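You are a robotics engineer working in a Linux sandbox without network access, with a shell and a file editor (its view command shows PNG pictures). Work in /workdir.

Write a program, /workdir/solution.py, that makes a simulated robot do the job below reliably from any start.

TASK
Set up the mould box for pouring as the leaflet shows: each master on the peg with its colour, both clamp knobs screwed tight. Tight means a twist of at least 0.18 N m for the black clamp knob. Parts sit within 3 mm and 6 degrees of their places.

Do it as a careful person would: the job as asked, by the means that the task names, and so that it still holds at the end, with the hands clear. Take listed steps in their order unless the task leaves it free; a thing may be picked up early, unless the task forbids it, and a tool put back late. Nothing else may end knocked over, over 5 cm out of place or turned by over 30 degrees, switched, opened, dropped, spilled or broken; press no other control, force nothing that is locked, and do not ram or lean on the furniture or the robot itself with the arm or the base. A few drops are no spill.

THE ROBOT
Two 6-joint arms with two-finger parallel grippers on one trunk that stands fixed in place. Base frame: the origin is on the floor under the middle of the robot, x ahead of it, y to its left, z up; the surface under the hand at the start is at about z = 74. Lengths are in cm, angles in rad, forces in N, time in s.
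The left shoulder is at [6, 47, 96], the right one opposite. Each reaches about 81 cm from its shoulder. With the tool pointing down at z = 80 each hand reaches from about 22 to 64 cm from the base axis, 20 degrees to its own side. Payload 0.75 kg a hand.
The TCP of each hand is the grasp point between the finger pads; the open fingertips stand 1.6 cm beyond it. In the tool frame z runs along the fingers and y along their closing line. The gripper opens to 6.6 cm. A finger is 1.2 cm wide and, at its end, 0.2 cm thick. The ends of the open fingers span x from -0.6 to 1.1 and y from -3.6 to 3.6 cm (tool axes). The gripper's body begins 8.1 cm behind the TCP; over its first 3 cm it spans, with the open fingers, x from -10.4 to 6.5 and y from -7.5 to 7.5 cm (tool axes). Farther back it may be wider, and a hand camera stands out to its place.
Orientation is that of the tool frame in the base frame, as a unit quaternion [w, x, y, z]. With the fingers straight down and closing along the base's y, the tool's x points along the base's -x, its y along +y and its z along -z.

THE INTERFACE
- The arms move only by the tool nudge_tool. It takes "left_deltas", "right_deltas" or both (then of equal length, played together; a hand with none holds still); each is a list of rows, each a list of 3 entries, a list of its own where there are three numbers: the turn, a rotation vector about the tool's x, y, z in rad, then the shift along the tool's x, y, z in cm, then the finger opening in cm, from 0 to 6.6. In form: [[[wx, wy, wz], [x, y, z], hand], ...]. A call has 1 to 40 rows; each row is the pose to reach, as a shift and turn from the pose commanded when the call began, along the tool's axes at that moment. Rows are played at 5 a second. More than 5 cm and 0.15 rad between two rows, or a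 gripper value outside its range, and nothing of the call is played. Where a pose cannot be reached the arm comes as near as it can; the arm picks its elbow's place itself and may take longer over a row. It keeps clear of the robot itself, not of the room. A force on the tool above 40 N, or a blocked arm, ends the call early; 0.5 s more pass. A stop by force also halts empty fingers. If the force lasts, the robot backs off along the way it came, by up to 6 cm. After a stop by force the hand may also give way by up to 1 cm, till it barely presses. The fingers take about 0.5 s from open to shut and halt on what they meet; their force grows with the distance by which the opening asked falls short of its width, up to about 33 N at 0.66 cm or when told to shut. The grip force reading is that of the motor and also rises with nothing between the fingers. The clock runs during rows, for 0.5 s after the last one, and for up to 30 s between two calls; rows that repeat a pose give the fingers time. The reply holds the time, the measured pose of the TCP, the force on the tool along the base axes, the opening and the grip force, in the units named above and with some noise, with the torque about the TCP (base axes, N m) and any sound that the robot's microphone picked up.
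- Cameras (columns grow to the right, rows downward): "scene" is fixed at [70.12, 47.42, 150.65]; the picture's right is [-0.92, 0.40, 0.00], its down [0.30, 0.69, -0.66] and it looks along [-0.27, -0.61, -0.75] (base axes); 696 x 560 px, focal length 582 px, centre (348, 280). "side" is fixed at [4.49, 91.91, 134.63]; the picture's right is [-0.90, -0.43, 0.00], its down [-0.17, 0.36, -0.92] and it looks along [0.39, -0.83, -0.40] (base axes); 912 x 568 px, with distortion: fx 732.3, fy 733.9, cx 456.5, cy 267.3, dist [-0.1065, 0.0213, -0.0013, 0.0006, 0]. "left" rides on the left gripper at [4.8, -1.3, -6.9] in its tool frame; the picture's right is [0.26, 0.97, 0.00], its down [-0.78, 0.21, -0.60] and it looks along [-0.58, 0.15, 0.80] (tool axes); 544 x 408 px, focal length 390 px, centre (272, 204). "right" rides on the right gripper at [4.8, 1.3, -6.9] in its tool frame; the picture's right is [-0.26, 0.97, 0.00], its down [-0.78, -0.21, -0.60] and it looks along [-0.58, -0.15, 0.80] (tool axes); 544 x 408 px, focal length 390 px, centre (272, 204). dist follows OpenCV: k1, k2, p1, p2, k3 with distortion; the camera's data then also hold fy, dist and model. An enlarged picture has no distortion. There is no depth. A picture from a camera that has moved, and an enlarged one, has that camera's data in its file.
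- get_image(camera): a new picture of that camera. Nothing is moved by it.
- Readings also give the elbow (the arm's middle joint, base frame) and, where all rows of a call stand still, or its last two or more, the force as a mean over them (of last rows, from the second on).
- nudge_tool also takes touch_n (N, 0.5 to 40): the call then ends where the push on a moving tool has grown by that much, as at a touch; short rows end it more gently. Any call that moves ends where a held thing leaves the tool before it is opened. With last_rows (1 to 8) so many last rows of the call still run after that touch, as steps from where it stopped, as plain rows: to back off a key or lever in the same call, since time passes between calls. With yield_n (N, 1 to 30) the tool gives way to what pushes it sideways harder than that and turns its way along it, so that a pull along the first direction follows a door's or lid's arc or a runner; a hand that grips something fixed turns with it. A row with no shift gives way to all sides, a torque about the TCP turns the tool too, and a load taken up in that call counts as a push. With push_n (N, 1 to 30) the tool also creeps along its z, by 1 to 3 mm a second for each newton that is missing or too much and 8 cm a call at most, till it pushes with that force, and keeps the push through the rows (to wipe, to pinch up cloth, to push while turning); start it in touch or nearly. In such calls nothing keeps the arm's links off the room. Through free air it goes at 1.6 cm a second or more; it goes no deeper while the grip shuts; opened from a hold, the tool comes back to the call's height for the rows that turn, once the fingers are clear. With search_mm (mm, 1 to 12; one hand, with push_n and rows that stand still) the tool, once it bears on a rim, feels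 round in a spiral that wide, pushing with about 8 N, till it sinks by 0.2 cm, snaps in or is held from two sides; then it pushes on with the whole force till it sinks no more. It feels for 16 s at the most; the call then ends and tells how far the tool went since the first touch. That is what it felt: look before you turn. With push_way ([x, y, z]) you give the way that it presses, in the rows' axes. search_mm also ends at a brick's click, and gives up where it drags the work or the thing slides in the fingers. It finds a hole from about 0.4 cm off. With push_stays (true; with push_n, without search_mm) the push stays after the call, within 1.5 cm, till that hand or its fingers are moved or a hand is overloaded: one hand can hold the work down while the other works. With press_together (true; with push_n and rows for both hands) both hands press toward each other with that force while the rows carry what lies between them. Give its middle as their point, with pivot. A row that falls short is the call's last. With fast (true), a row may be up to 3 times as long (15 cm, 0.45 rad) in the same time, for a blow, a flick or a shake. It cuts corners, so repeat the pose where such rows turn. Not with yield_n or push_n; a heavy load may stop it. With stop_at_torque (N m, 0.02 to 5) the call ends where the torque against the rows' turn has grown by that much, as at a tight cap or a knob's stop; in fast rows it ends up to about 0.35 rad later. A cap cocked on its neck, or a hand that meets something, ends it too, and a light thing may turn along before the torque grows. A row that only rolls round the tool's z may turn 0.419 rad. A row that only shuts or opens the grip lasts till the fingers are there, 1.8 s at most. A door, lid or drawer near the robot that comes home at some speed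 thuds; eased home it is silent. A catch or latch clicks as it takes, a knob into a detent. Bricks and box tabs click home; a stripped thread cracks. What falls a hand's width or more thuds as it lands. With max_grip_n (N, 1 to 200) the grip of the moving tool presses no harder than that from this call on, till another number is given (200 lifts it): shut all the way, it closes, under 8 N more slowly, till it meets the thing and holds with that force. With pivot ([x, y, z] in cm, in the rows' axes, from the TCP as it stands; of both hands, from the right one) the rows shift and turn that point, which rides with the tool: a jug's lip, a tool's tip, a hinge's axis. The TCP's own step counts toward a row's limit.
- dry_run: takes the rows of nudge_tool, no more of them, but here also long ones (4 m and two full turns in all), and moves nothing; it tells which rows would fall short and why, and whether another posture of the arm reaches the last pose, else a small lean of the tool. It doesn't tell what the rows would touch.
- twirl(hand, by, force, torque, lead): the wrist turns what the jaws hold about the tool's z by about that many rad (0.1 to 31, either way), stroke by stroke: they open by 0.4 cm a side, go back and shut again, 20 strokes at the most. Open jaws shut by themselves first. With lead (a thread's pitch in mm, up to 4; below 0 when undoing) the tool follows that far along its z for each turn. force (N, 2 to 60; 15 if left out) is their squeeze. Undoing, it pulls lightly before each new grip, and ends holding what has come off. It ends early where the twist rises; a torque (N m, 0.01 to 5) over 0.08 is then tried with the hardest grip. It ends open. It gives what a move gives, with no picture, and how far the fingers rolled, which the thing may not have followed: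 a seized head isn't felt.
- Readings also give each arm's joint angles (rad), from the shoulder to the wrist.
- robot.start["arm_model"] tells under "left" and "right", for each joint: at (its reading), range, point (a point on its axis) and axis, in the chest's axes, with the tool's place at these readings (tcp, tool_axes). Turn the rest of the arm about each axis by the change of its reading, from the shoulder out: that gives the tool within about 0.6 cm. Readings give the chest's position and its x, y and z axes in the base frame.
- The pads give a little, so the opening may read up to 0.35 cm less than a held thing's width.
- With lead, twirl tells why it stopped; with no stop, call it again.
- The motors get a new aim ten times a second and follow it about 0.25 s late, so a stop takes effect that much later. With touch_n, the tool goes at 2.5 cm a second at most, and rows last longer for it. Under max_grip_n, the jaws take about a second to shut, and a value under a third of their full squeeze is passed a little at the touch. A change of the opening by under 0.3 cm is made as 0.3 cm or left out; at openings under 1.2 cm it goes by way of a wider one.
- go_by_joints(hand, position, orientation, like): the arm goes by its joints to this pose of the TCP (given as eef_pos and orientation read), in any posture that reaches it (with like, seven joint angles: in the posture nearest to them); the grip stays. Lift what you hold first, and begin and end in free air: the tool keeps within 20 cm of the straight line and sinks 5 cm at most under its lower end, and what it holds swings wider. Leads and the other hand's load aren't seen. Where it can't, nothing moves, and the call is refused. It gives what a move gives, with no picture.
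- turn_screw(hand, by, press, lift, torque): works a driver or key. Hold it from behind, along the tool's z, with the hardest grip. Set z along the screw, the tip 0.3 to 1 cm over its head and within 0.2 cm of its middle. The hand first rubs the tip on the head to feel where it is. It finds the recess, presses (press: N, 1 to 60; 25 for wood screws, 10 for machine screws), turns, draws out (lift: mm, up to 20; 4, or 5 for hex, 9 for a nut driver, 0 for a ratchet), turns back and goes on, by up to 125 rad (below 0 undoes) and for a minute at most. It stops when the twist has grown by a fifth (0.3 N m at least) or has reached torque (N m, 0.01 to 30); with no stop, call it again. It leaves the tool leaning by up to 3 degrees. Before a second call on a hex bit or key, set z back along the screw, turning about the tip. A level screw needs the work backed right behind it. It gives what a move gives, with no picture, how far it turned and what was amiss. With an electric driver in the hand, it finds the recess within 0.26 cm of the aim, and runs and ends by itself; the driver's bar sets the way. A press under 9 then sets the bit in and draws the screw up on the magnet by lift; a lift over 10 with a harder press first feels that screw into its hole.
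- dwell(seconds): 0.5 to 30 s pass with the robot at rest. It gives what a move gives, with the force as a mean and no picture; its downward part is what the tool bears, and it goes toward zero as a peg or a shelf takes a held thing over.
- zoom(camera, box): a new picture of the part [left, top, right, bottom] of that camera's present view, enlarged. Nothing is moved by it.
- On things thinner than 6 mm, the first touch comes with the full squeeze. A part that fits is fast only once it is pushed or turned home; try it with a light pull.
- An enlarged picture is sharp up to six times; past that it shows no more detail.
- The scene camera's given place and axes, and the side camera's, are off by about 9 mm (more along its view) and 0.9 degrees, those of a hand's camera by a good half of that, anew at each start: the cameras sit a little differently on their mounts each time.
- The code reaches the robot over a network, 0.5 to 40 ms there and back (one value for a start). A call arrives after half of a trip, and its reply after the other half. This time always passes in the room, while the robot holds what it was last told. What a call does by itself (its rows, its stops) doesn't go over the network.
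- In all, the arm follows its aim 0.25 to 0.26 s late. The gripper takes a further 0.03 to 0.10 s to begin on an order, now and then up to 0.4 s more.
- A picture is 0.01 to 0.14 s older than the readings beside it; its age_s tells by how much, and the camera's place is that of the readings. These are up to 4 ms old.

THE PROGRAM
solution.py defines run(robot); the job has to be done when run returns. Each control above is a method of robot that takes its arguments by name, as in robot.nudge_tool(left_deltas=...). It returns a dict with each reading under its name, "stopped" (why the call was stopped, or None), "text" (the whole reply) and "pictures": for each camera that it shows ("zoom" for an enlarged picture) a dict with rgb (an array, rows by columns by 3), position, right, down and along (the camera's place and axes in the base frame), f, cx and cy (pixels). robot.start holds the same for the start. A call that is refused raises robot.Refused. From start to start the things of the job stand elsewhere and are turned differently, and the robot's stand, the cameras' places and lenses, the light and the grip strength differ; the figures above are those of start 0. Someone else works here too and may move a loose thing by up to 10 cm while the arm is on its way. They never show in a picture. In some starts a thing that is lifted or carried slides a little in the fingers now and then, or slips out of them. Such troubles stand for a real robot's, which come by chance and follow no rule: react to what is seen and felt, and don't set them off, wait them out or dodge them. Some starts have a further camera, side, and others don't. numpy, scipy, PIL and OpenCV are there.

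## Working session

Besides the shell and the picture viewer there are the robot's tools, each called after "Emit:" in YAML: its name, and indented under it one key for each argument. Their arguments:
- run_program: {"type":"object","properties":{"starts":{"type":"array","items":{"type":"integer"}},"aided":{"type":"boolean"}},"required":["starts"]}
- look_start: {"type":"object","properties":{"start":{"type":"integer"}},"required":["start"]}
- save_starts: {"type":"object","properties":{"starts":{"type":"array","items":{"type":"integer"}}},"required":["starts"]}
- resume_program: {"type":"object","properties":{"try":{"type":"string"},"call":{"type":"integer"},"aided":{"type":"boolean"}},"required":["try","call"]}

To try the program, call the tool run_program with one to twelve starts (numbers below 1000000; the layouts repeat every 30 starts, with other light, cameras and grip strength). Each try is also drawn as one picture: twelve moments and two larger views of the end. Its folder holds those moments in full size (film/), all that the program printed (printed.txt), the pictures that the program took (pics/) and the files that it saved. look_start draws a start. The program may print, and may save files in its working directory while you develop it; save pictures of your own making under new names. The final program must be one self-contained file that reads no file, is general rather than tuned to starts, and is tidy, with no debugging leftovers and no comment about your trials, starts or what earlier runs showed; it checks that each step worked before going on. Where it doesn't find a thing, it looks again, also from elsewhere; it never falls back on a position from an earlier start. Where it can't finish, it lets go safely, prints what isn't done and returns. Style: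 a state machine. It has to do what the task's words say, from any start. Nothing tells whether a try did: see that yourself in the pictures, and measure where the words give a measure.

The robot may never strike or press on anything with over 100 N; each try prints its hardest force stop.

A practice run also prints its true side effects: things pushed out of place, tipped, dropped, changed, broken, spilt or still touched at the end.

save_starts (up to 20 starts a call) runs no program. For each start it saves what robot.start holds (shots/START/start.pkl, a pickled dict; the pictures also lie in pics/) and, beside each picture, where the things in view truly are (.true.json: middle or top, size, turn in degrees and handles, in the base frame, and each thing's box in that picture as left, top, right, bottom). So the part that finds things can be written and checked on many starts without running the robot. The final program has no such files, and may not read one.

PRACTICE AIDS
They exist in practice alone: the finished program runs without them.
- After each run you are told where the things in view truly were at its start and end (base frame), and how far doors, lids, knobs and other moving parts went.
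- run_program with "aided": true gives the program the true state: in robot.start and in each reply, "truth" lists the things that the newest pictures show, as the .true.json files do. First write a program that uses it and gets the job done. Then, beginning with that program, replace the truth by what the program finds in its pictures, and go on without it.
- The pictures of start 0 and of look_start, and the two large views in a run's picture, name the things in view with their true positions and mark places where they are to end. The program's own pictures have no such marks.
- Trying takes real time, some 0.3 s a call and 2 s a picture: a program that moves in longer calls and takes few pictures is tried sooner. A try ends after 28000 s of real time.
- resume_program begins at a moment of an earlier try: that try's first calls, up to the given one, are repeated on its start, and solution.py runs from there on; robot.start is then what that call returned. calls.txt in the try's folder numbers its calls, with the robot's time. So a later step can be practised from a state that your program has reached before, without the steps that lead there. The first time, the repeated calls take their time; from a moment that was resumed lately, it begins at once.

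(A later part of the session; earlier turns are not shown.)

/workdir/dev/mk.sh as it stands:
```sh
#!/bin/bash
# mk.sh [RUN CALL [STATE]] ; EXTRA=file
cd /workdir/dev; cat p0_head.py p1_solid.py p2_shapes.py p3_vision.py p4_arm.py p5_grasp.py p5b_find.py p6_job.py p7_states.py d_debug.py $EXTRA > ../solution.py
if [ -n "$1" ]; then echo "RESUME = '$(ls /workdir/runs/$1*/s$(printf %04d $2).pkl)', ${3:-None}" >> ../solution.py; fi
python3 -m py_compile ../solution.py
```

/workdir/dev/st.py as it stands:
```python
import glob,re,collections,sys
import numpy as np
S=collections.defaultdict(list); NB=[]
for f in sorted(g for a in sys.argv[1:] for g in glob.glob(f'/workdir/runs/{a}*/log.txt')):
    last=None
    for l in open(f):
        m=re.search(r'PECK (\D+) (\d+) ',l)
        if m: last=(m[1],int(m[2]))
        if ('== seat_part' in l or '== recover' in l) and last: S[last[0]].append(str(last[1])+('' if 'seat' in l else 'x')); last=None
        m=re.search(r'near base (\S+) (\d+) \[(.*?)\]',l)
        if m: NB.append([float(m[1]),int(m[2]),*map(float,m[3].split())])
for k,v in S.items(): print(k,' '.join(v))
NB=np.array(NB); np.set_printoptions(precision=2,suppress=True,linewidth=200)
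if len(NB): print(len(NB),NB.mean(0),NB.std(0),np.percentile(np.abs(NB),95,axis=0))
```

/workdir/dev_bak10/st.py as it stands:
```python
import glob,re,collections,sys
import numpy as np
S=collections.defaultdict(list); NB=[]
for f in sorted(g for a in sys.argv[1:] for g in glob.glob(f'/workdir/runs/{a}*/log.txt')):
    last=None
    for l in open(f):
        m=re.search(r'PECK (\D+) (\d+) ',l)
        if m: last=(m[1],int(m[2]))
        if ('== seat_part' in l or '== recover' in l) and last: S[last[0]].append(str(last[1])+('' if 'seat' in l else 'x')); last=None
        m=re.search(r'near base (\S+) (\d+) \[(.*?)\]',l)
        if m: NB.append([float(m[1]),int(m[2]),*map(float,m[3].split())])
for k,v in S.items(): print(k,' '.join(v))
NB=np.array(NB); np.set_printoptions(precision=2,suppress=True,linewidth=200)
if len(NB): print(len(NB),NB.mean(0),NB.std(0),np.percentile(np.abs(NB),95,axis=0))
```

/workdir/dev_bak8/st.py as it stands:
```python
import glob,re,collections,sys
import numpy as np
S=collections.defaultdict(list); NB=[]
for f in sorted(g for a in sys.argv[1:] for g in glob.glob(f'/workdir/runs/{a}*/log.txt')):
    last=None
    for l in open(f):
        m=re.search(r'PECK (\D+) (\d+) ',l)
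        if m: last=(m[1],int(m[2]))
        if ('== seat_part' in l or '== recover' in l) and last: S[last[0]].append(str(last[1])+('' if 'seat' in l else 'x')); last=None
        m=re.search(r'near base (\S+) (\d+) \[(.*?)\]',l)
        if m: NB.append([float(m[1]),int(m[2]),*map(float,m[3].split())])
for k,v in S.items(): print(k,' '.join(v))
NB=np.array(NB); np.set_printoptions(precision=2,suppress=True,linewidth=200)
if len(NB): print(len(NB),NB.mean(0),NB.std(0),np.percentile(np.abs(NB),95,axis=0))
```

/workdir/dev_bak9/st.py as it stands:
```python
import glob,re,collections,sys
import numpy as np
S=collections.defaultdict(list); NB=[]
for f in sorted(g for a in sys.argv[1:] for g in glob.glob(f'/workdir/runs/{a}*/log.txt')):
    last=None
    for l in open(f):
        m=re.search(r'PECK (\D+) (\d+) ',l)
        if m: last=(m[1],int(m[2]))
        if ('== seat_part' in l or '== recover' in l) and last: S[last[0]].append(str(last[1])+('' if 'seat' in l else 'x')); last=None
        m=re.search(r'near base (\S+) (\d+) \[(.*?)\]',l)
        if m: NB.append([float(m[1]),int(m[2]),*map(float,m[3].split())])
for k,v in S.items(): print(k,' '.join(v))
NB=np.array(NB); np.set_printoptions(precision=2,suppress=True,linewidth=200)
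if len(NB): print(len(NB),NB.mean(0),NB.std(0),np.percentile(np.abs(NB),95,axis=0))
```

```bash
cd /workdir/dev; ./mk.sh; cat p0_head.py p1_solid.py; sed -n 60,80p p2_shapes.py; cat p5b_find.py
```

```text
"""Sets up the mould box: masters, long walls, short walls, clamp cross, knobs, pouring cup.

Lengths are in cm, angles in rad, forces in N. Poses are 4 x 4 matrices in the robot's base frame.
"""
import collections
import contextlib
import copy
import functools
import itertools

import cv2
import numpy as np
from scipy.linalg import block_diag
from scipy.spatial import ConvexHull
from scipy.spatial.transform import Rotation

DEG = np.pi / 180
UP = np.array([0.0, 0.0, 1.0])


# ---------------------------------------------------------------- poses

def turn(vector):
    return cv2.Rodrigues(np.asarray(vector, float))[0]


def rotvec(R):
    return Rotation.from_matrix(R).as_rotvec()


def pose(p=(0, 0, 0), R=None):
    T = np.eye(4)
    T[:3, 3] = p
    if R is not None:
        T[:3, :3] = R
    return T


def flat(x, y, z, yaw=0.0):
    return pose((x, y, z), turn(yaw * UP))


def inverse(T):
    return pose(-T[:3, :3].T @ T[:3, 3], T[:3, :3].T)


def apply(T, X):
    return np.asarray(X, float) @ T[:3, :3].T + T[:3, 3]


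def shifted(T, d):
    return pose(T[:3, 3] + d, T[:3, :3])


def offset(A, B):
    """Shift and turn, in base axes, that take pose B to pose A."""
    return np.r_[A[:3, 3] - B[:3, 3], rotvec(A[:3, :3] @ B[:3, :3].T)]


def moved(T, d):
    return pose(T[:3, 3] + d[:3], turn(d[3:]) @ T[:3, :3])


def carried_over(spread, lever):
    """The covariance of a small motion, taken about a point that far from the one it was given for."""
    L = np.eye(6)
    L[:3, 3:] = np.cross(np.eye(3), lever).T
    return L @ spread @ L.T


def yaw_of(T):
    return np.arctan2(T[1, 0], T[0, 0])


def level(T, z):
    return flat(T[0, 3], T[1, 3], z, yaw_of(T))


def pivoted(T, point, vector):
    """The pose, turned by a rotation vector about a point."""
    return pose(point, turn(vector)) @ shifted(T, -np.asarray(point))


def upright(T, point):
    """The pose, set upright about a point of its own if it leans only a little."""
    return pivoted(T, apply(T, point), np.cross(T[:3, 2], UP)) if T[2, 2] > np.cos(10 * DEG) else T


def wrap(angle, period=2 * np.pi):
    return (angle + period / 2) % period - period / 2


def norm(v):
    return float(np.linalg.norm(v))


def unit(v):
    return np.asarray(v, float) / (np.linalg.norm(v, axis=-1, keepdims=True) + 1e-12)


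# ---------------------------------------------------------------- shapes

# Each material is told from its surroundings by one of two mixes of log R, G, B that rise by about 1 on it.
# Where two materials meet, the one listed first gives the contrast.
CONTRAST = {
    'red': [(1.2, -1.2, 0.0)],
    'blue': [(-1.6, 0.0, 1.6), (-0.8, -0.3, 0.3)],
    'green': [(-1.6, 3.2, -1.6)],
    'orange': [(1.1, -0.3, -0.8)],
    'yellow': [(0.0, 1.3, -1.3)],
    'black': [(-0.5, -0.5, -0.5)],
    'finger': [(-0.4, -0.4, -0.4)],
    'grey': [(-1.4, -0.6, 0.2), (-5.5, 0.0, 5.5)],
    'plate': [(-3.2, 0.0, 3.2)],
    'steel': [(0.0, 0.0, 0.0)],
}
MATERIALS = list(CONTRAST)
MIX = np.array([(mixes[0], mixes[-1]) for mixes in CONTRAST.values()], np.float32).transpose(0, 2, 1)
NOTHING = len(MATERIALS)


class Solid:
    """A convex piece of one material. Its outline counts with the given weight."""

    def __init__(self, material, points, weight=1.0):
        self.material = MATERIALS.index(material)
        self.weight = weight
        self.points = np.asarray(points, float)
        hull = ConvexHull(self.points)
        faces = hull.equations
        i, j = np.nonzero(np.arange(len(faces))[:, None] < hull.neighbors)
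        k = hull.neighbors[i, j]
        sharp = (faces[i, :3] * faces[k, :3]).sum(1) < 1 - 1e-8
        i, j, k = i[sharp], j[sharp], k[sharp]
        self.ends = self.points[hull.simplices[i, (j + 1) % 3]], self.points[hull.simplices[i, (j + 2) % 3]]
        self.sides = faces[i], faces[k]
        self.planes = np.unique(faces.round(5), axis=0)
        self.low, self.high = self.points.min(0), self.points.max(0)

    def moved(self, T, weight):
        return Solid(MATERIALS[self.material], apply(T, self.points), self.weight * weight)

    def height(self, points):
        """How far all these points lie outside one and the same face."""
        return (points @ self.planes[:, :3].T + self.planes[:, 3]).min(0).max()

    def distance(self, origin, rays):
        """How far along each ray the solid begins; infinite where the ray misses it."""
        height = self.planes[:, :3] @ origin + self.planes[:, 3]
        slope = rays @ self.planes[:, :3].T
        t = -height / np.where(np.abs(slope) < 1e-12, 1e-12, slope)
        enter = np.where(slope < 0, t, 0).max(1)
        leave = np.where(slope >= 0, t, np.inf).min(1)
        return np.where(enter < leave, enter, np.inf)


def clearance(bodies, others):
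    """A lower bound of the distance between two lists of (solids, pose); below zero where they may overlap."""
    least = 3.0
    for solids, A in bodies:
        for obstacles, B in others:
            T = inverse(B) @ A
            for a in solids:
                points = apply(T, a.points)
                low, high = points.min(0), points.max(0)
                for b in obstacles:
                    gap = max((low - b.high).max(), (b.low - high).max())
                    if gap < least:
                        least = min(least, max(gap, b.height(points), a.height(apply(inverse(T), b.points))))
    return least


def block(material, xs, ys, zs, weight=1.0):
    return Solid(material, [(x, y, z) for x in xs for y in ys for z in zs], weight)


def lathe(material, profile, x=0.0, y=0.0, weight=1.0, facets=32):
    angles = np.arange(facets) * 2 * np.pi / facets
    return Solid(material, [(x + r * np.cos(a), y + r * np.sin(a), z) for r, z in profile for a in angles], weight)




# A part's frame: origin in the middle of its underside, z up, x along its length.
SHAPES = {
    'base': base_solids(),
    'grey master': turned('grey', [(1.16, 0), (1.186, 0.7), (1.113, 1.4), (0.894, 2.0), (0.623, 2.5), (0.443, 2.775),
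                                   (0.596, 2.975), (0.596, 3.5)]),
    'red master': [lathe('red', [(1.145, 0), (1.137, 0.9), (1.079, 1.5), (0.928, 2.1), (0.75, 2.6), (0.537, 3.0),
                                 (0.348, 3.3), (0.08, 3.58)])],
    'yellow master': [lathe('yellow', [(0.91, 0), (0.91, 0.55)]),
                      lathe('yellow', [(0.91, 0.5), (1.121, 0.751), (1.121, 2.59), (0.988, 3.0), (0.72, 3.3), (0.3, 3.5)])],
    'long wall': [block('blue', (-5.45, 5.45), (-0.25, 0.25), (0, WALL_TOP))],
    'short wall': [block('blue', (-3.24, 3.24), (-0.25, 0.25), (0, WALL_TOP))],
    'cross': [block('green', (-9.72, 9.72), (-1.4, 1.4), (0, 0.78)), block('green', (-1.09, 1.09), (-4.41, 4.41), (0, 0.78))],
    'knob': knob_solids(),
    'cup': [lathe('orange', [(0.75, 0), (0.75, 1.17)]), lathe('orange', [(1.34, 1.17), (1.34, 1.49)]),
            lathe('orange', [(1.34, 1.49), (2.097, 2.645), (2.097, 3.6)])],
}




# ---------------------------------------------------------------- finding things

LOOK_ALIKE = {'grey master': 'knob', 'knob': 'grey master'}
TILTS = {'grey master': (0, 100), 'red master': (0, 95), 'yellow master': (0, 90), 'cup': (0, 63, 90, 180)}
BEYOND = block('blue', (-0.5, 0.5), (-0.25, 0.25), (1, WALL_TOP))
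TRAY_SPOTS = [(56, -27), (56, -43), (56, -12), (56, 12), (56, 27), (56, 40)]
ROUNDABOUT = [(0, 0), *((9 * np.cos(a), 9 * np.sin(a)) for a in ROUND[::4])]
SPOTS = [(56, -9), (56, 9), (56, 27), (56, -27), (56, -45), (56, 45), (38, -18), (38, 18), (36, 0), (36, -38), (36, 38),
         (24, -16), (24, 16), (45, -58), (45, 58)]


def middle(kind):
    return np.array([0, 0, max(s.high[2] for s in SHAPES[kind]) / 2])


def spread_of(kind, T, shift, rise, tilt, spin, leaning=0.05):
    """Covariance of a part's pose; a round part has no spin to find, and a standing wall may lean."""
    axis = np.outer(T[:3, 2], T[:3, 2])
    spin = spin if KINDS[kind].half or kind == 'knob' else 1e-3
    P = np.diag(np.square([shift, shift, rise, 0, 0, 0]))
    P[3:, 3:] = tilt ** 2 * (np.eye(3) - axis) + spin ** 2 * axis
    if 'wall' in kind:
        P[3:, 3:] += leaning ** 2 * np.outer(T[:3, 0], T[:3, 0])
    return P


def convincing(fit, kind, others):
    """Whether a fit shows such a part and no shadow or look-alike: by its outline, its colour and its ends."""
    solids, view = SHAPES[kind], fit.view
    if fit.support < 0.65 or fit.count < 15:
        return False
    ends = [fit.hits[side * fit.points[:, 0] > solids[0].high[0] - 0.05] for side in (-1, 1) if KINDS[kind].half]
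    beyond = [filling(view, [BEYOND], fit.T @ pose((side * (solids[0].high[0] + 1), 0, 0)), [(solids, fit.T), *others])[1]
              for side in (-1, 1) if 'wall' in kind]
    colour = filling(view, solids, fit.T, others)[1]
    note('  convincing', kind, pr(fit.T)[[0, 1, 2, 5]], fit.support, fit.count, filling(view, solids, fit.T, ())[0], colour, [(len(h), int(h.sum())) for h in ends], np.array(beyond))  #D
    return colour > 0.2 and all(len(hits) < 4 or hits.mean() > 0.4 for hits in ends) and max(beyond, default=0) < 0.7


def search(view, kind, point, radius, others, tilts=(0,)):
    """The best fit of a part that rests in full view near a point, tipped by one of these angles, or None."""
    solids, fits = SHAPES[kind], []
    for tilt in tilts:
        T = pose(R=turn([0, tilt * DEG, 0]))
        guess = shifted(T, point - lowest([(solids, T)]) * UP)
        period = 2 * np.pi if tilt % 180 else np.pi if KINDS[kind].half else np.pi / 3 if kind == 'knob' else 0.1
        for start in sweep(view, solids, guess, radius + 2 * T[0, 2], np.arange(0, period - 0.01, np.pi / 18), 2, 0.3):
            fit = Fit(view, solids, start, spread_of(kind, start, 1, 0.5, 0.15 if tilt else 0.02, 0.2), others, (12, 6, 3, 3))
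            if (fit.support > (0.85 if kind in LOOK_ALIKE else 0.68) and convincing(fit, kind, others)
                    and filling(view, solids, fit.T, ())[0] > (0.85 if kind == 'cross' else 0.98)
                    and clearance([(solids, fit.T)], others) > -0.4):
                fits.append(fit)
    return best_of(fits)


def search_base(view, solids, point, others=()):
    """The best fit of the base anywhere near a point, or None."""
    spread = [1, 1, 1, 0.03, 0.03, 0.1]
    starts = sweep(view, solids, flat(*point[:2], PLATE), 13, np.arange(24) * np.pi / 24, 4)
    best = max((Fit(view, solids, T, spread, others) for T in starts), key=lambda f: f.support * min(f.count, 150), default=None)
    if best is None:
        return None
    # Only the pegs' colours tell one end from the other.
    ends = view.project(apply(best.T, [(x + np.cos(a), np.sin(a), 0.1) for x in (PEG_X, -PEG_X) for a in ROUND]))[0]
    x, y = np.clip(ends.round().astype(int), 0, view.size - 1).T
    yellow = view.coloured('yellow')[y, x].reshape(2, -1).mean(1)
    note('  search base', pr(best.T), best.support, best.count, yellow)  #D
    if abs(yellow[0] - yellow[1]) < 0.15:
        return None
    best = Fit(view, solids, best.T @ flat(0, 0, 0, np.pi * (yellow[1] > yellow[0])), spread, others)
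    return best if best.support > 0.7 and best.count > 100 else None
```

Emit:
run_program:
  starts: [90,91,92,93,94,95,96,97]
  aided: true

```text
start 90: the program ran to its end; ended at 1553 s after 1017 calls; force stops 0; side effects: none; picture: runs/048_start90/film.png
truly, at the start (base frame, cm): mould box base middle [50.5, -12.7, 78.4], turned -40.0 degrees; grey nozzle master middle [48.0, 5.8, 76.1], turned -90.0 degrees; red nose master middle [48.0, 18.2, 76.2], turned -90.0 degrees; yellow tank master middle [48.0, 12.0, 76.2], turned -90.0 degrees; long mould wall middle [66.0, 15.5, 77.0], turned -90.0 degrees; short mould wall middle [55.5, 17.5, 77.0], turned -90.0 degrees; long mould wall middle [61.0, 15.5, 77.0], turned -90.0 degrees; short mould wall middle [55.5, 7.5, 77.0], turned -90.0 degrees; green clamp cross middle [61.7, -43.3, 75.7], turned -83.0 degrees; orange pouring cup middle [48.1, -38.8, 76.3], turned -83.0 degrees; black clamp knob middle [48.8, -45.6, 75.2], turned -83.0 degrees; black clamp knob middle [49.6, -51.7, 75.2], turned -83.0 degrees; blue t-shirt middle [53.7, 40.8, 78.6], its own corners (two of the hem, then the upper outer ends) [[54.2, 43.5, 78.6], [44.5, 39.6, 74.1], [52.1, 43.4, 74.1], [60.3, 29.3, 74.1]], the middle of its top edge [52.7, 37.7, 74.7], 12% lying open; grey mould tray middle [54.7, -44.1, 74.8], turned -83.0 degrees; cream mould tray middle [56.0, 12.0, 74.7], turned -90.0 degrees
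truly, at the end (base frame, cm): mould box base middle [29.1, -2.1, 78.4], turned -53.0 degrees; grey nozzle master middle [27.1, 0.7, 77.1], turned 128.0 degrees; red nose master middle [29.1, -2.1, 77.2], turned -113.0 degrees; yellow tank master middle [31.1, -4.8, 77.2], turned -8.0 degrees; long mould wall middle [26.0, -4.3, 78.0], turned -53.0 degrees; short mould wall middle [32.7, -6.9, 78.0], turned -143.0 degrees; long mould wall middle [32.2, 0.2, 78.0], turned 127.0 degrees; short mould wall middle [25.6, 2.8, 78.0], turned 37.0 degrees; green clamp cross middle [29.1, -2.2, 81.0], turned -54.0 degrees; orange pouring cup middle [29.1, -2.1, 82.1], turned -34.0 degrees; black clamp knob middle [34.1, -8.8, 82.2], turned -67.0 degrees; black clamp knob middle [24.1, 4.7, 82.2], turned -25.0 degrees; blue t-shirt middle [53.7, 40.8, 78.6], its own corners (two of the hem, then the upper outer ends) [[54.2, 43.5, 78.6], [44.5, 39.6, 74.1], [52.1, 43.4, 74.1], [60.3, 29.3, 74.1]], the middle of its top edge [52.7, 37.7, 74.7], 12% lying open; grey mould tray middle [54.6, -44.1, 74.8], turned -83.0 degrees; cream mould tray middle [53.5, 12.2, 74.7], turned -88.0 degrees; yellow duster middle [49.3, -67.6, 75.6], its own corners [[53.8, -64.2, 74.1], [60.3, -72.9, 74.1], [39.9, -63.6, 74.5], [38.1, -60.3, 75.1]], 24% lying open
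Setback: the long wall is stuck
The mould box is set up.

start 91: the program ran to its end; ended at 1096 s after 841 calls; force stops 0; side effects: none; picture: runs/048_start91/film.png
truly, at the start (base frame, cm): mould box base middle [50.9, -9.0, 78.4], turned -85.0 degrees; grey nozzle master middle [48.0, 10.8, 76.1], turned -90.0 degrees; red nose master middle [48.0, 23.2, 76.2], turned -90.0 degrees; yellow tank master middle [48.0, 17.0, 76.2], turned -90.0 degrees; long mould wall middle [66.0, 20.5, 77.0], turned -90.0 degrees; short mould wall middle [55.5, 22.5, 77.0], turned -90.0 degrees; long mould wall middle [61.0, 20.5, 77.0], turned -90.0 degrees; short mould wall middle [55.5, 12.5, 77.0], turned -90.0 degrees; green clamp cross middle [61.3, -34.8, 75.7], turned -83.0 degrees; orange pouring cup middle [47.6, -30.5, 76.3], turned -83.0 degrees; black clamp knob middle [48.5, -37.3, 75.2], turned -83.0 degrees; black clamp knob middle [49.3, -43.4, 75.2], turned -83.0 degrees; cream mould tray middle [56.0, 17.0, 74.7], turned -90.0 degrees; grey mould tray middle [54.3, -35.7, 74.8], turned -83.0 degrees
truly, at the end (base frame, cm): mould box base middle [28.1, -6.1, 78.4], turned -115.0 degrees; grey nozzle master middle [29.5, -3.1, 77.1], turned -70.0 degrees; red nose master middle [28.1, -6.1, 77.2], turned -159.0 degrees; yellow tank master middle [26.6, -9.3, 77.2], turned -88.0 degrees; long mould wall middle [24.6, -4.6, 78.0], turned 65.0 degrees; short mould wall middle [25.5, -11.6, 78.0], turned -25.0 degrees; long mould wall middle [31.5, -7.7, 78.0], turned -115.0 degrees; short mould wall middle [30.6, -0.7, 78.0], turned -25.0 degrees; green clamp cross middle [28.1, -6.2, 81.0], turned 65.0 degrees; orange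 pouring cup middle [28.1, -6.1, 82.1], turned -33.0 degrees; black clamp knob middle [24.5, -13.7, 82.2], turned -101.0 degrees; black clamp knob middle [31.6, 1.5, 82.2], turned -46.0 degrees; blue t-shirt middle [53.7, 45.8, 78.6], its own corners (two of the hem, then the upper outer ends) [[54.3, 48.5, 78.6], [44.5, 44.6, 74.1], [52.2, 48.3, 74.1], [60.3, 34.2, 74.1]], the middle of its top edge [52.7, 42.7, 74.7], 12% lying open; grey mould tray middle [54.3, -35.7, 74.8], turned -82.0 degrees; cream mould tray middle [52.4, 17.5, 74.7], turned -87.0 degrees; yellow duster middle [49.3, -62.6, 75.6], its own corners [[53.8, -59.3, 74.1], [60.3, -68.0, 74.1], [39.9, -58.6, 74.5], [38.1, -55.3, 75.1]], 24% lying open
Setback: stopped in row 14 (right hand): the held thing left the tool; the commanded pose is now the measured one
The mould box is set up.

start 92: the program ran to its end; ended at 992 s after 759 calls; force stops 0; side effects: none; picture: runs/048_start92/film.png
truly, at the start (base frame, cm): mould box base middle [48.6, -13.5, 78.4], turned -165.0 degrees; grey nozzle master middle [48.0, 5.8, 76.1], turned -90.0 degrees; red nose master middle [48.0, 18.2, 76.2], turned -90.0 degrees; yellow tank master middle [48.0, 12.0, 76.2], turned -90.0 degrees; long mould wall middle [66.0, 15.5, 77.0], turned -90.0 degrees; short mould wall middle [55.5, 17.5, 77.0], turned -90.0 degrees; long mould wall middle [61.0, 15.5, 77.0], turned -90.0 degrees; short mould wall middle [55.5, 7.5, 77.0], turned -90.0 degrees; green clamp cross middle [61.0, -42.8, 75.7], turned -89.0 degrees; orange pouring cup middle [48.0, -37.0, 76.3], turned -89.0 degrees; black clamp knob middle [48.1, -43.8, 75.2], turned -89.0 degrees; black clamp knob middle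 [48.1, -50.0, 75.2], turned -89.0 degrees; cream mould tray middle [56.0, 12.0, 74.7], turned -90.0 degrees; grey mould tray middle [54.0, -42.9, 74.8], turned -89.0 degrees; blue t-shirt middle [53.7, 40.8, 78.6], its own corners (two of the hem, then the upper outer ends) [[54.2, 43.5, 78.6], [44.5, 39.6, 74.1], [52.1, 43.4, 74.1], [60.3, 29.3, 74.1]], the middle of its top edge [52.7, 37.7, 74.7], 12% lying open
truly, at the end (base frame, cm): mould box base middle [28.8, -6.7, 78.4], turned -139.0 degrees; grey nozzle master middle [31.3, -4.5, 77.1], turned 40.0 degrees; red nose master middle [28.7, -6.8, 77.2], turned 174.0 degrees; yellow tank master middle [26.2, -9.0, 77.2], turned -95.0 degrees; long mould wall middle [26.2, -3.9, 78.0], turned -139.0 degrees; short mould wall middle [24.2, -10.7, 78.0], turned -49.0 degrees; long mould wall middle [31.2, -9.6, 78.0], turned -139.0 degrees; short mould wall middle [33.3, -2.8, 78.0], turned -49.0 degrees; green clamp cross middle [28.7, -6.8, 81.0], turned 41.0 degrees; orange pouring cup middle [28.7, -6.7, 82.1], turned -49.0 degrees; black clamp knob middle [35.1, -1.2, 82.2], turned 55.0 degrees; black clamp knob middle [22.4, -12.2, 82.2], turned -156.0 degrees; blue t-shirt middle [53.7, 40.8, 78.6], its own corners (two of the hem, then the upper outer ends) [[54.2, 43.5, 78.6], [44.5, 39.6, 74.1], [52.1, 43.4, 74.1], [60.3, 29.3, 74.1]], the middle of its top edge [52.7, 37.7, 74.7], 12% lying open; grey mould tray middle [54.1, -42.9, 74.8], turned -89.0 degrees; cream mould tray middle [54.1, 14.1, 74.7], turned -83.0 degrees; yellow duster middle [49.3, -67.6, 75.6], its own corners [[53.8, -64.2, 74.1], [60.3, -72.9, 74.1], [39.9, -63.6, 74.5], [38.1, -60.3, 75.1]], 24% lying open
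Setback: stopped in row 14 (right hand): the held thing left the tool; the commanded pose is now the measured one
The mould box is set up.

start 93: the program ran to its end; ended at 1000 s after 736 calls; force stops 0; side effects: none; picture: runs/048_start93/film.png
truly, at the start (base frame, cm): mould box base middle [55.7, -2.4, 78.4], turned 27.0 degrees; grey nozzle master middle [48.0, 15.8, 76.1], turned -90.0 degrees; red nose master middle [48.0, 28.2, 76.2], turned -90.0 degrees; yellow tank master middle [48.0, 22.0, 76.2], turned -90.0 degrees; long mould wall middle [66.0, 25.5, 77.0], turned -90.0 degrees; short mould wall middle [55.5, 27.5, 77.0], turned -90.0 degrees; long mould wall middle [61.0, 25.5, 77.0], turned -90.0 degrees; short mould wall middle [55.5, 17.5, 77.0], turned -90.0 degrees; green clamp cross middle [61.0, -29.2, 75.7], turned -96.0 degrees; orange pouring cup middle [48.7, -21.8, 76.3], turned -96.0 degrees; black clamp knob middle [48.0, -28.6, 75.2], turned -96.0 degrees; black clamp knob middle [47.4, -34.8, 75.2], turned -96.0 degrees; cream mould tray middle [56.0, 22.0, 74.7], turned -90.0 degrees
truly, at the end (base frame, cm): mould box base middle [28.8, -6.6, 78.4], turned 39.0 degrees; grey nozzle master middle [26.2, -8.8, 77.1], turned 38.0 degrees; red nose master middle [28.9, -6.6, 77.2], turned 173.0 degrees; yellow tank master middle [31.5, -4.5, 77.2], turned -112.0 degrees; long mould wall middle [31.2, -9.6, 78.0], turned -141.0 degrees; short mould wall middle [33.5, -2.9, 78.0], turned -51.0 degrees; long mould wall middle [26.4, -3.7, 78.0], turned -141.0 degrees; short mould wall middle [24.1, -10.3, 78.0], turned -51.0 degrees; green clamp cross middle [28.8, -6.7, 81.0], turned 38.0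 degrees; orange pouring cup middle [28.8, -6.8, 82.1], turned -73.0 degrees; black clamp knob middle [22.3, -11.9, 82.2], turned -156.0 degrees; black clamp knob middle [35.4, -1.4, 82.2], turned 51.0 degrees; blue t-shirt middle [53.7, 50.8, 78.6], its own corners (two of the hem, then the upper outer ends) [[54.3, 53.5, 78.6], [44.5, 49.6, 74.1], [52.2, 53.3, 74.1], [60.3, 39.2, 74.1]], the middle of its top edge [52.7, 47.7, 74.7], 12% lying open; grey mould tray middle [53.9, -28.5, 74.8], turned -96.0 degrees; cream mould tray middle [54.7, 22.0, 74.7], turned -89.0 degrees; yellow duster middle [49.3, -57.6, 75.6], its own corners [[53.8, -54.3, 74.1], [60.3, -63.0, 74.1], [39.9, -53.6, 74.5], [38.1, -50.3, 75.1]], 24% lying open
Setback: stopped in row 17 (left hand): the held thing left the tool; the commanded pose is now the measured one
The mould box is set up.

start 94: the program ran to its end; ended at 989 s after 752 calls; force stops 0; side effects: none; picture: runs/048_start94/film.png
truly, at the start (base frame, cm): mould box base middle [50.7, -3.1, 78.4], turned -95.0 degrees; grey nozzle master middle [48.0, 15.8, 76.1], turned -90.0 degrees; red nose master middle [48.0, 28.2, 76.2], turned -90.0 degrees; yellow tank master middle [48.0, 22.0, 76.2], turned -90.0 degrees; long mould wall middle [66.0, 25.5, 77.0], turned -90.0 degrees; short mould wall middle [55.5, 27.5, 77.0], turned -90.0 degrees; long mould wall middle [61.0, 25.5, 77.0], turned -90.0 degrees; short mould wall middle [55.5, 17.5, 77.0], turned -90.0 degrees; green clamp cross middle [61.2, -32.9, 75.7], turned -93.0 degrees; orange pouring cup middle [48.5, -26.3, 76.3], turned -93.0 degrees; black clamp knob middle [48.2, -33.1, 75.2], turned -93.0 degrees; black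 clamp knob middle [47.9, -39.3, 75.2], turned -93.0 degrees; grey mould tray middle [54.2, -32.6, 74.8], turned -93.0 degrees; blue t-shirt middle [53.7, 50.8, 78.6], its own corners (two of the hem, then the upper outer ends) [[54.3, 53.5, 78.6], [44.5, 49.6, 74.1], [52.2, 53.3, 74.1], [60.3, 39.2, 74.1]], the middle of its top edge [52.7, 47.7, 74.7], 12% lying open
truly, at the end (base frame, cm): mould box base middle [28.5, -5.3, 78.4], turned -113.0 degrees; grey nozzle master middle [29.8, -2.2, 77.1], turned -114.0 degrees; red nose master middle [28.5, -5.3, 77.2], turned -159.0 degrees; yellow tank master middle [27.2, -8.5, 77.2], turned -84.0 degrees; long mould wall middle [25.0, -3.9, 78.0], turned -113.0 degrees; short mould wall middle [26.1, -10.8, 78.0], turned -23.0 degrees; long mould wall middle [32.0, -6.8, 78.0], turned -113.0 degrees; short mould wall middle [30.8, 0.1, 78.0], turned -23.0 degrees; green clamp cross middle [28.5, -5.4, 81.0], turned 67.0 degrees; orange pouring cup middle [28.5, -5.5, 82.1], turned -58.0 degrees; black clamp knob middle [31.8, 2.4, 82.2], turned -102.0 degrees; black clamp knob middle [25.2, -13.1, 82.2], turned -131.0 degrees; grey mould tray middle [54.2, -32.8, 74.8], turned -92.0 degrees; blue t-shirt middle [53.7, 50.8, 78.6], its own corners (two of the hem, then the upper outer ends) [[54.3, 53.5, 78.6], [44.5, 49.6, 74.1], [52.2, 53.3, 74.1], [60.3, 39.2, 74.1]], the middle of its top edge [52.7, 47.7, 74.7], 12% lying open; yellow duster middle [49.3, -57.6, 75.6], its own corners [[53.8, -54.3, 74.1], [60.3, -63.0, 74.1], [39.9, -53.6, 74.5], [38.1, -50.3, 75.1]], 24% lying open; cream mould tray middle [55.5, 22.0, 74.7], turned -89.0 degrees
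The mould box is set up.

start 95: the program ran to its end; ended at 1010 s after 762 calls; force stops 0; side effects: none; picture: runs/048_start95/film.png
truly, at the start (base frame, cm): mould box base middle [54.7, 2.1, 78.4], turned 141.0 degrees; grey nozzle master middle [48.0, 20.8, 76.1], turned -90.0 degrees; red nose master middle [48.0, 33.2, 76.2], turned -90.0 degrees; yellow tank master middle [48.0, 27.0, 76.2], turned -90.0 degrees; long mould wall middle [66.0, 30.5, 77.0], turned -90.0 degrees; short mould wall middle [55.5, 32.5, 77.0], turned -90.0 degrees; long mould wall middle [61.0, 30.5, 77.0], turned -90.0 degrees; short mould wall middle [55.5, 22.5, 77.0], turned -90.0 degrees; green clamp cross middle [62.0, -23.4, 75.7], turned -87.0 degrees; orange pouring cup middle [48.7, -18.0, 76.3], turned -87.0 degrees; black clamp knob middle [49.0, -24.8, 75.2], turned -87.0 degrees; black clamp knob middle [49.3, -31.0, 75.2], turned -87.0 degrees; cream mould tray middle [56.0, 27.0, 74.7], turned -90.0 degrees; blue t-shirt middle [53.7, 55.8, 78.6], its own corners (two of the hem, then the upper outer ends) [[54.3, 58.5, 78.6], [44.5, 54.6, 74.1], [52.2, 58.3, 74.1], [60.3, 44.2, 74.1]], the middle of its top edge [52.7, 52.7, 74.7], 12% lying open; grey mould tray middle [55.0, -23.7, 74.8], turned -87.0 degrees
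truly, at the end (base frame, cm): mould box base middle [30.7, -0.9, 78.4], turned 139.0 degrees; grey nozzle master middle [33.2, -3.1, 77.1], turned 64.0 degrees; red nose master middle [30.7, -0.9, 77.2], turned -131.0 degrees; yellow tank master middle [28.1, 1.4, 77.2], turned -101.0 degrees; long mould wall middle [33.1, 2.0, 78.0], turned 139.0 degrees; short mould wall middle [26.2, 3.1, 78.0], turned -131.0 degrees; long mould wall middle [28.1, -3.7, 78.0], turned -41.0 degrees; short mould wall middle [35.2, -4.9, 78.0], turned -131.0 degrees; green clamp cross middle [30.7, -1.0, 81.0], turned -41.0 degrees; orange pouring cup middle [30.6, -0.9, 82.1], turned -52.0 degrees; black clamp knob middle [24.3, 4.7, 82.2], turned 54.0 degrees; black clamp knob middle [37.0, -6.4, 82.2], turned -79.0 degrees; yellow duster middle [49.3, -52.6, 75.6], its own corners [[53.8, -49.3, 74.1], [60.3, -58.0, 74.1], [39.9, -48.6, 74.5], [38.1, -45.3, 75.1]], 24% lying open; cream mould tray middle [55.3, 27.1, 74.7], turned -90.0 degrees; grey mould tray middle [54.9, -23.9, 74.8], turned -87.0 degrees; blue t-shirt middle [53.7, 55.8, 78.6], its own corners (two of the hem, then the upper outer ends) [[54.3, 58.5, 78.6], [44.5, 54.6, 74.1], [52.2, 58.3, 74.1], [60.3, 44.2, 74.1]], the middle of its top edge [52.7, 52.7, 74.7], 12% lying open
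The mould box is set up.

start 96: the program ran to its end; ended at 1067 s after 839 calls; force stops 0; side effects: none; picture: runs/048_start96/film.png
truly, at the start (base frame, cm): mould box base middle [49.1, -12.1, 78.4], turned 145.0 degrees; grey nozzle master middle [48.0, 5.8, 76.1], turned -90.0 degrees; red nose master middle [48.0, 18.2, 76.2], turned -90.0 degrees; yellow tank master middle [48.0, 12.0, 76.2], turned -90.0 degrees; long mould wall middle [66.0, 15.5, 77.0], turned -90.0 degrees; short mould wall middle [55.5, 17.5, 77.0], turned -90.0 degrees; long mould wall middle [61.0, 15.5, 77.0], turned -90.0 degrees; short mould wall middle [55.5, 7.5, 77.0], turned -90.0 degrees; green clamp cross middle [62.9, -42.3, 75.7], turned -90.0 degrees; orange pouring cup middle [50.0, -36.1, 76.3], turned -90.0 degrees; black clamp knob middle [49.9, -42.9, 75.2], turned -90.0 degrees; black clamp knob middle [49.9, -49.1, 75.2], turned -90.0 degrees; cream mould tray middle [56.0, 12.0, 74.7], turned -90.0 degrees; grey mould tray middle [55.9, -42.2, 74.8], turned -90.0 degrees; blue t-shirt middle [53.7, 40.8, 78.6], its own corners (two of the hem, then the upper outer ends) [[54.2, 43.5, 78.6], [44.5, 39.6, 74.1], [52.1, 43.4, 74.1], [60.3, 29.3, 74.1]], the middle of its top edge [52.7, 37.7, 74.7], 12% lying open
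truly, at the end (base frame, cm): mould box base middle [29.8, -1.2, 78.4], turned 128.0 degrees; grey nozzle master middle [31.9, -3.9, 77.1], turned -97.0 degrees; red nose master middle [29.8, -1.3, 77.2], turned -127.0 degrees; yellow tank master middle [27.7, 1.4, 77.2], turned -172.0 degrees; long mould wall middle [32.8, 1.1, 78.0], turned -52.0 degrees; short mould wall middle [26.2, 3.5, 78.0], turned -142.0 degrees; long mould wall middle [26.8, -3.6, 78.0], turned 128.0 degrees; short mould wall middle [33.5, -5.9, 78.0], turned -142.0 degrees; green clamp cross middle [29.8, -1.4, 81.0], turned -52.0 degrees; orange pouring cup middle [29.9, -1.4, 82.1], turned -37.0 degrees; black clamp knob middle [35.0, -7.8, 82.2], turned 84.0 degrees; black clamp knob middle [24.6, 5.4, 82.2], turned 17.0 degrees; blue t-shirt middle [53.7, 40.8, 78.6], its own corners (two of the hem, then the upper outer ends) [[54.2, 43.5, 78.6], [44.5, 39.6, 74.1], [52.1, 43.4, 74.1], [60.3, 29.3, 74.1]], the middle of its top edge [52.7, 37.7, 74.7], 12% lying open; grey mould tray middle [55.8, -42.3, 74.8], turned -90.0 degrees; cream mould tray middle [52.7, 12.4, 74.7], turned -89.0 degrees; yellow duster middle [49.3, -67.6, 75.6], its own corners [[53.8, -64.2, 74.1], [60.3, -72.9, 74.1], [39.9, -63.6, 74.5], [38.1, -60.3, 75.1]], 24% lying open
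The mould box is set up.

start 97: the program ran to its end; ended at 1042 s after 795 calls; force stops 0; side effects: none; picture: runs/048_start97/film.png
truly, at the start (base frame, cm): mould box base middle [54.2, -4.4, 78.4], turned -77.0 degrees; grey nozzle master middle [48.0, 15.8, 76.1], turned -90.0 degrees; red nose master middle [48.0, 28.2, 76.2], turned -90.0 degrees; yellow tank master middle [48.0, 22.0, 76.2], turned -90.0 degrees; long mould wall middle [66.0, 25.5, 77.0], turned -90.0 degrees; short mould wall middle [55.5, 27.5, 77.0], turned -90.0 degrees; long mould wall middle [61.0, 25.5, 77.0], turned -90.0 degrees; short mould wall middle [55.5, 17.5, 77.0], turned -90.0 degrees; green clamp cross middle [63.2, -29.0, 75.7], turned -89.0 degrees; orange pouring cup middle [50.1, -23.2, 76.3], turned -89.0 degrees; black clamp knob middle [50.2, -30.0, 75.2], turned -89.0 degrees; black clamp knob middle [50.3, -36.2, 75.2], turned -89.0 degrees; cream mould tray middle [56.0, 22.0, 74.7], turned -90.0 degrees
truly, at the end (base frame, cm): mould box base middle [28.7, -5.5, 78.4], turned -107.0 degrees; grey nozzle master middle [29.7, -2.3, 77.1], turned 178.0 degrees; red nose master middle [28.7, -5.6, 77.2], turned -133.0 degrees; yellow tank master middle [27.7, -8.8, 77.2], turned -82.0 degrees; long mould wall middle [25.1, -4.4, 78.0], turned -107.0 degrees; short mould wall middle [30.4, 0.2, 78.0], turned -17.0 degrees; long mould wall middle [32.3, -6.6, 78.0], turned -107.0 degrees; short mould wall middle [26.9, -11.3, 78.0], turned -17.0 degrees; green clamp cross middle [28.7, -5.5, 81.0], turned -108.0 degrees; orange pouring cup middle [28.6, -5.4, 82.1], turned -60.0 degrees; black clamp knob middle [26.2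, -13.5, 82.2], turned 159.0 degrees; black clamp knob middle [31.2, 2.5, 82.2], turned -66.0 degrees; blue t-shirt middle [53.7, 50.8, 78.6], its own corners (two of the hem, then the upper outer ends) [[54.3, 53.5, 78.6], [44.5, 49.6, 74.1], [52.2, 53.3, 74.1], [60.3, 39.2, 74.1]], the middle of its top edge [52.7, 47.7, 74.7], 12% lying open; grey mould tray middle [56.1, -29.5, 74.8], turned -88.0 degrees; cream mould tray middle [54.7, 22.1, 74.7], turned -90.0 degrees; yellow duster middle [49.3, -57.6, 75.6], its own corners [[53.8, -54.3, 74.1], [60.3, -63.0, 74.1], [39.9, -53.6, 74.5], [38.1, -50.3, 75.1]], 24% lying open
Setback: stopped in row 8 (right hand): the held thing left the tool; the commanded pose is now the measured one
The mould box is set up.
```

```bash
cd /workdir; ./l 048_start90 | grep -B12 -A3 "SETBACK" | grep -v " base [01]\|near base" | cut -c1-180; ./l 048_start90 | grep "== " | awk '{if (NR>1 && $1-t>45) print p, "took", $1-t; t=$1; p=$0}'; python3 dev/st.py 048
```

```text
 296.8 measure long wall [0.92 0.99] [0.03 -0.03 -0.02 -0.16 -0.1 0.04] [-0.01 0.01 0.06]
 296.8 SEEN [0.01 0.03 3.49 -0.11 -1.15 0.22] depth [1.06 0.85] true [-0.04 0.03 3.2 0. 0. 180.]
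 296.8 == seat_part call 226 cpu 56 v75
 299.4 home [0.08 0. 0.3 -0. -0.44 -0.03] [-1.2, 2.4, 1.0]
 300.3 measure long wall [0.73 0.65] [-0.04 0.01 0. -0.08 0.12 -0.14] [-0.01 -0. -0.02]
 300.3 slid? [0.93 0.72] [0.45 -0.61 -0.21 0.22 0.4 -0.08]
 300.3 slid? [0.98 0.69] [0.24 -0.31 -0.28 0.07 0.27 -0.1]
 300.3 STUCK [0.78 0. -0.05 -0.22 -0.04 -0.] [-0.05 -0.04] true [-0.04 0.03 0. 0. 0. 180.]
 300.3 SETBACK the long wall is stuck
 300.3 == recover call 231 cpu 61 v78
 314.7 == bring_base call 235 cpu 61 v78
 314.7 == resume call 235 cpu 61 v78
 380.4 == survey call 289 cpu 70 v96 took 113.8
 506.4 == survey call 340 cpu 132 v120 took 112.7
 656.5 == survey call 400 cpu 207 v148 took 120.2
1030.7 == screw call 662 cpu 316 v248 took 162
1273.3 == screw call 827 cpu 336 v271 took 172.6
grey master 0 0 0 0 0 0 0 0
yellow master 0 0 0 0 0 0 0 0
red master 0 0 0 0 0 0 0 0
long wall 0 0 1 0 0 0 0 0 0 0 0 0 0 1 0 0 0
short wall 0 0 0 0 0 0 0 0 0 0 0 0 0 1 0 0
cross 0 0 0 0 0 0 0 0
knob 0 0 0 0 0 0 0 0 0 0 0 0 0 0 0 0
cup 0 0 0 0 0 0 0 0
524 [  0.84 370.79  -0.06  -0.04   0.2   -0.02   0.29  -0.01] [  0.08 131.76   0.16   0.13   0.21   0.44   0.41   0.2 ] [  0.95 629.7    0.33   0.26   0.58   0.89   0.92   0.42]
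```

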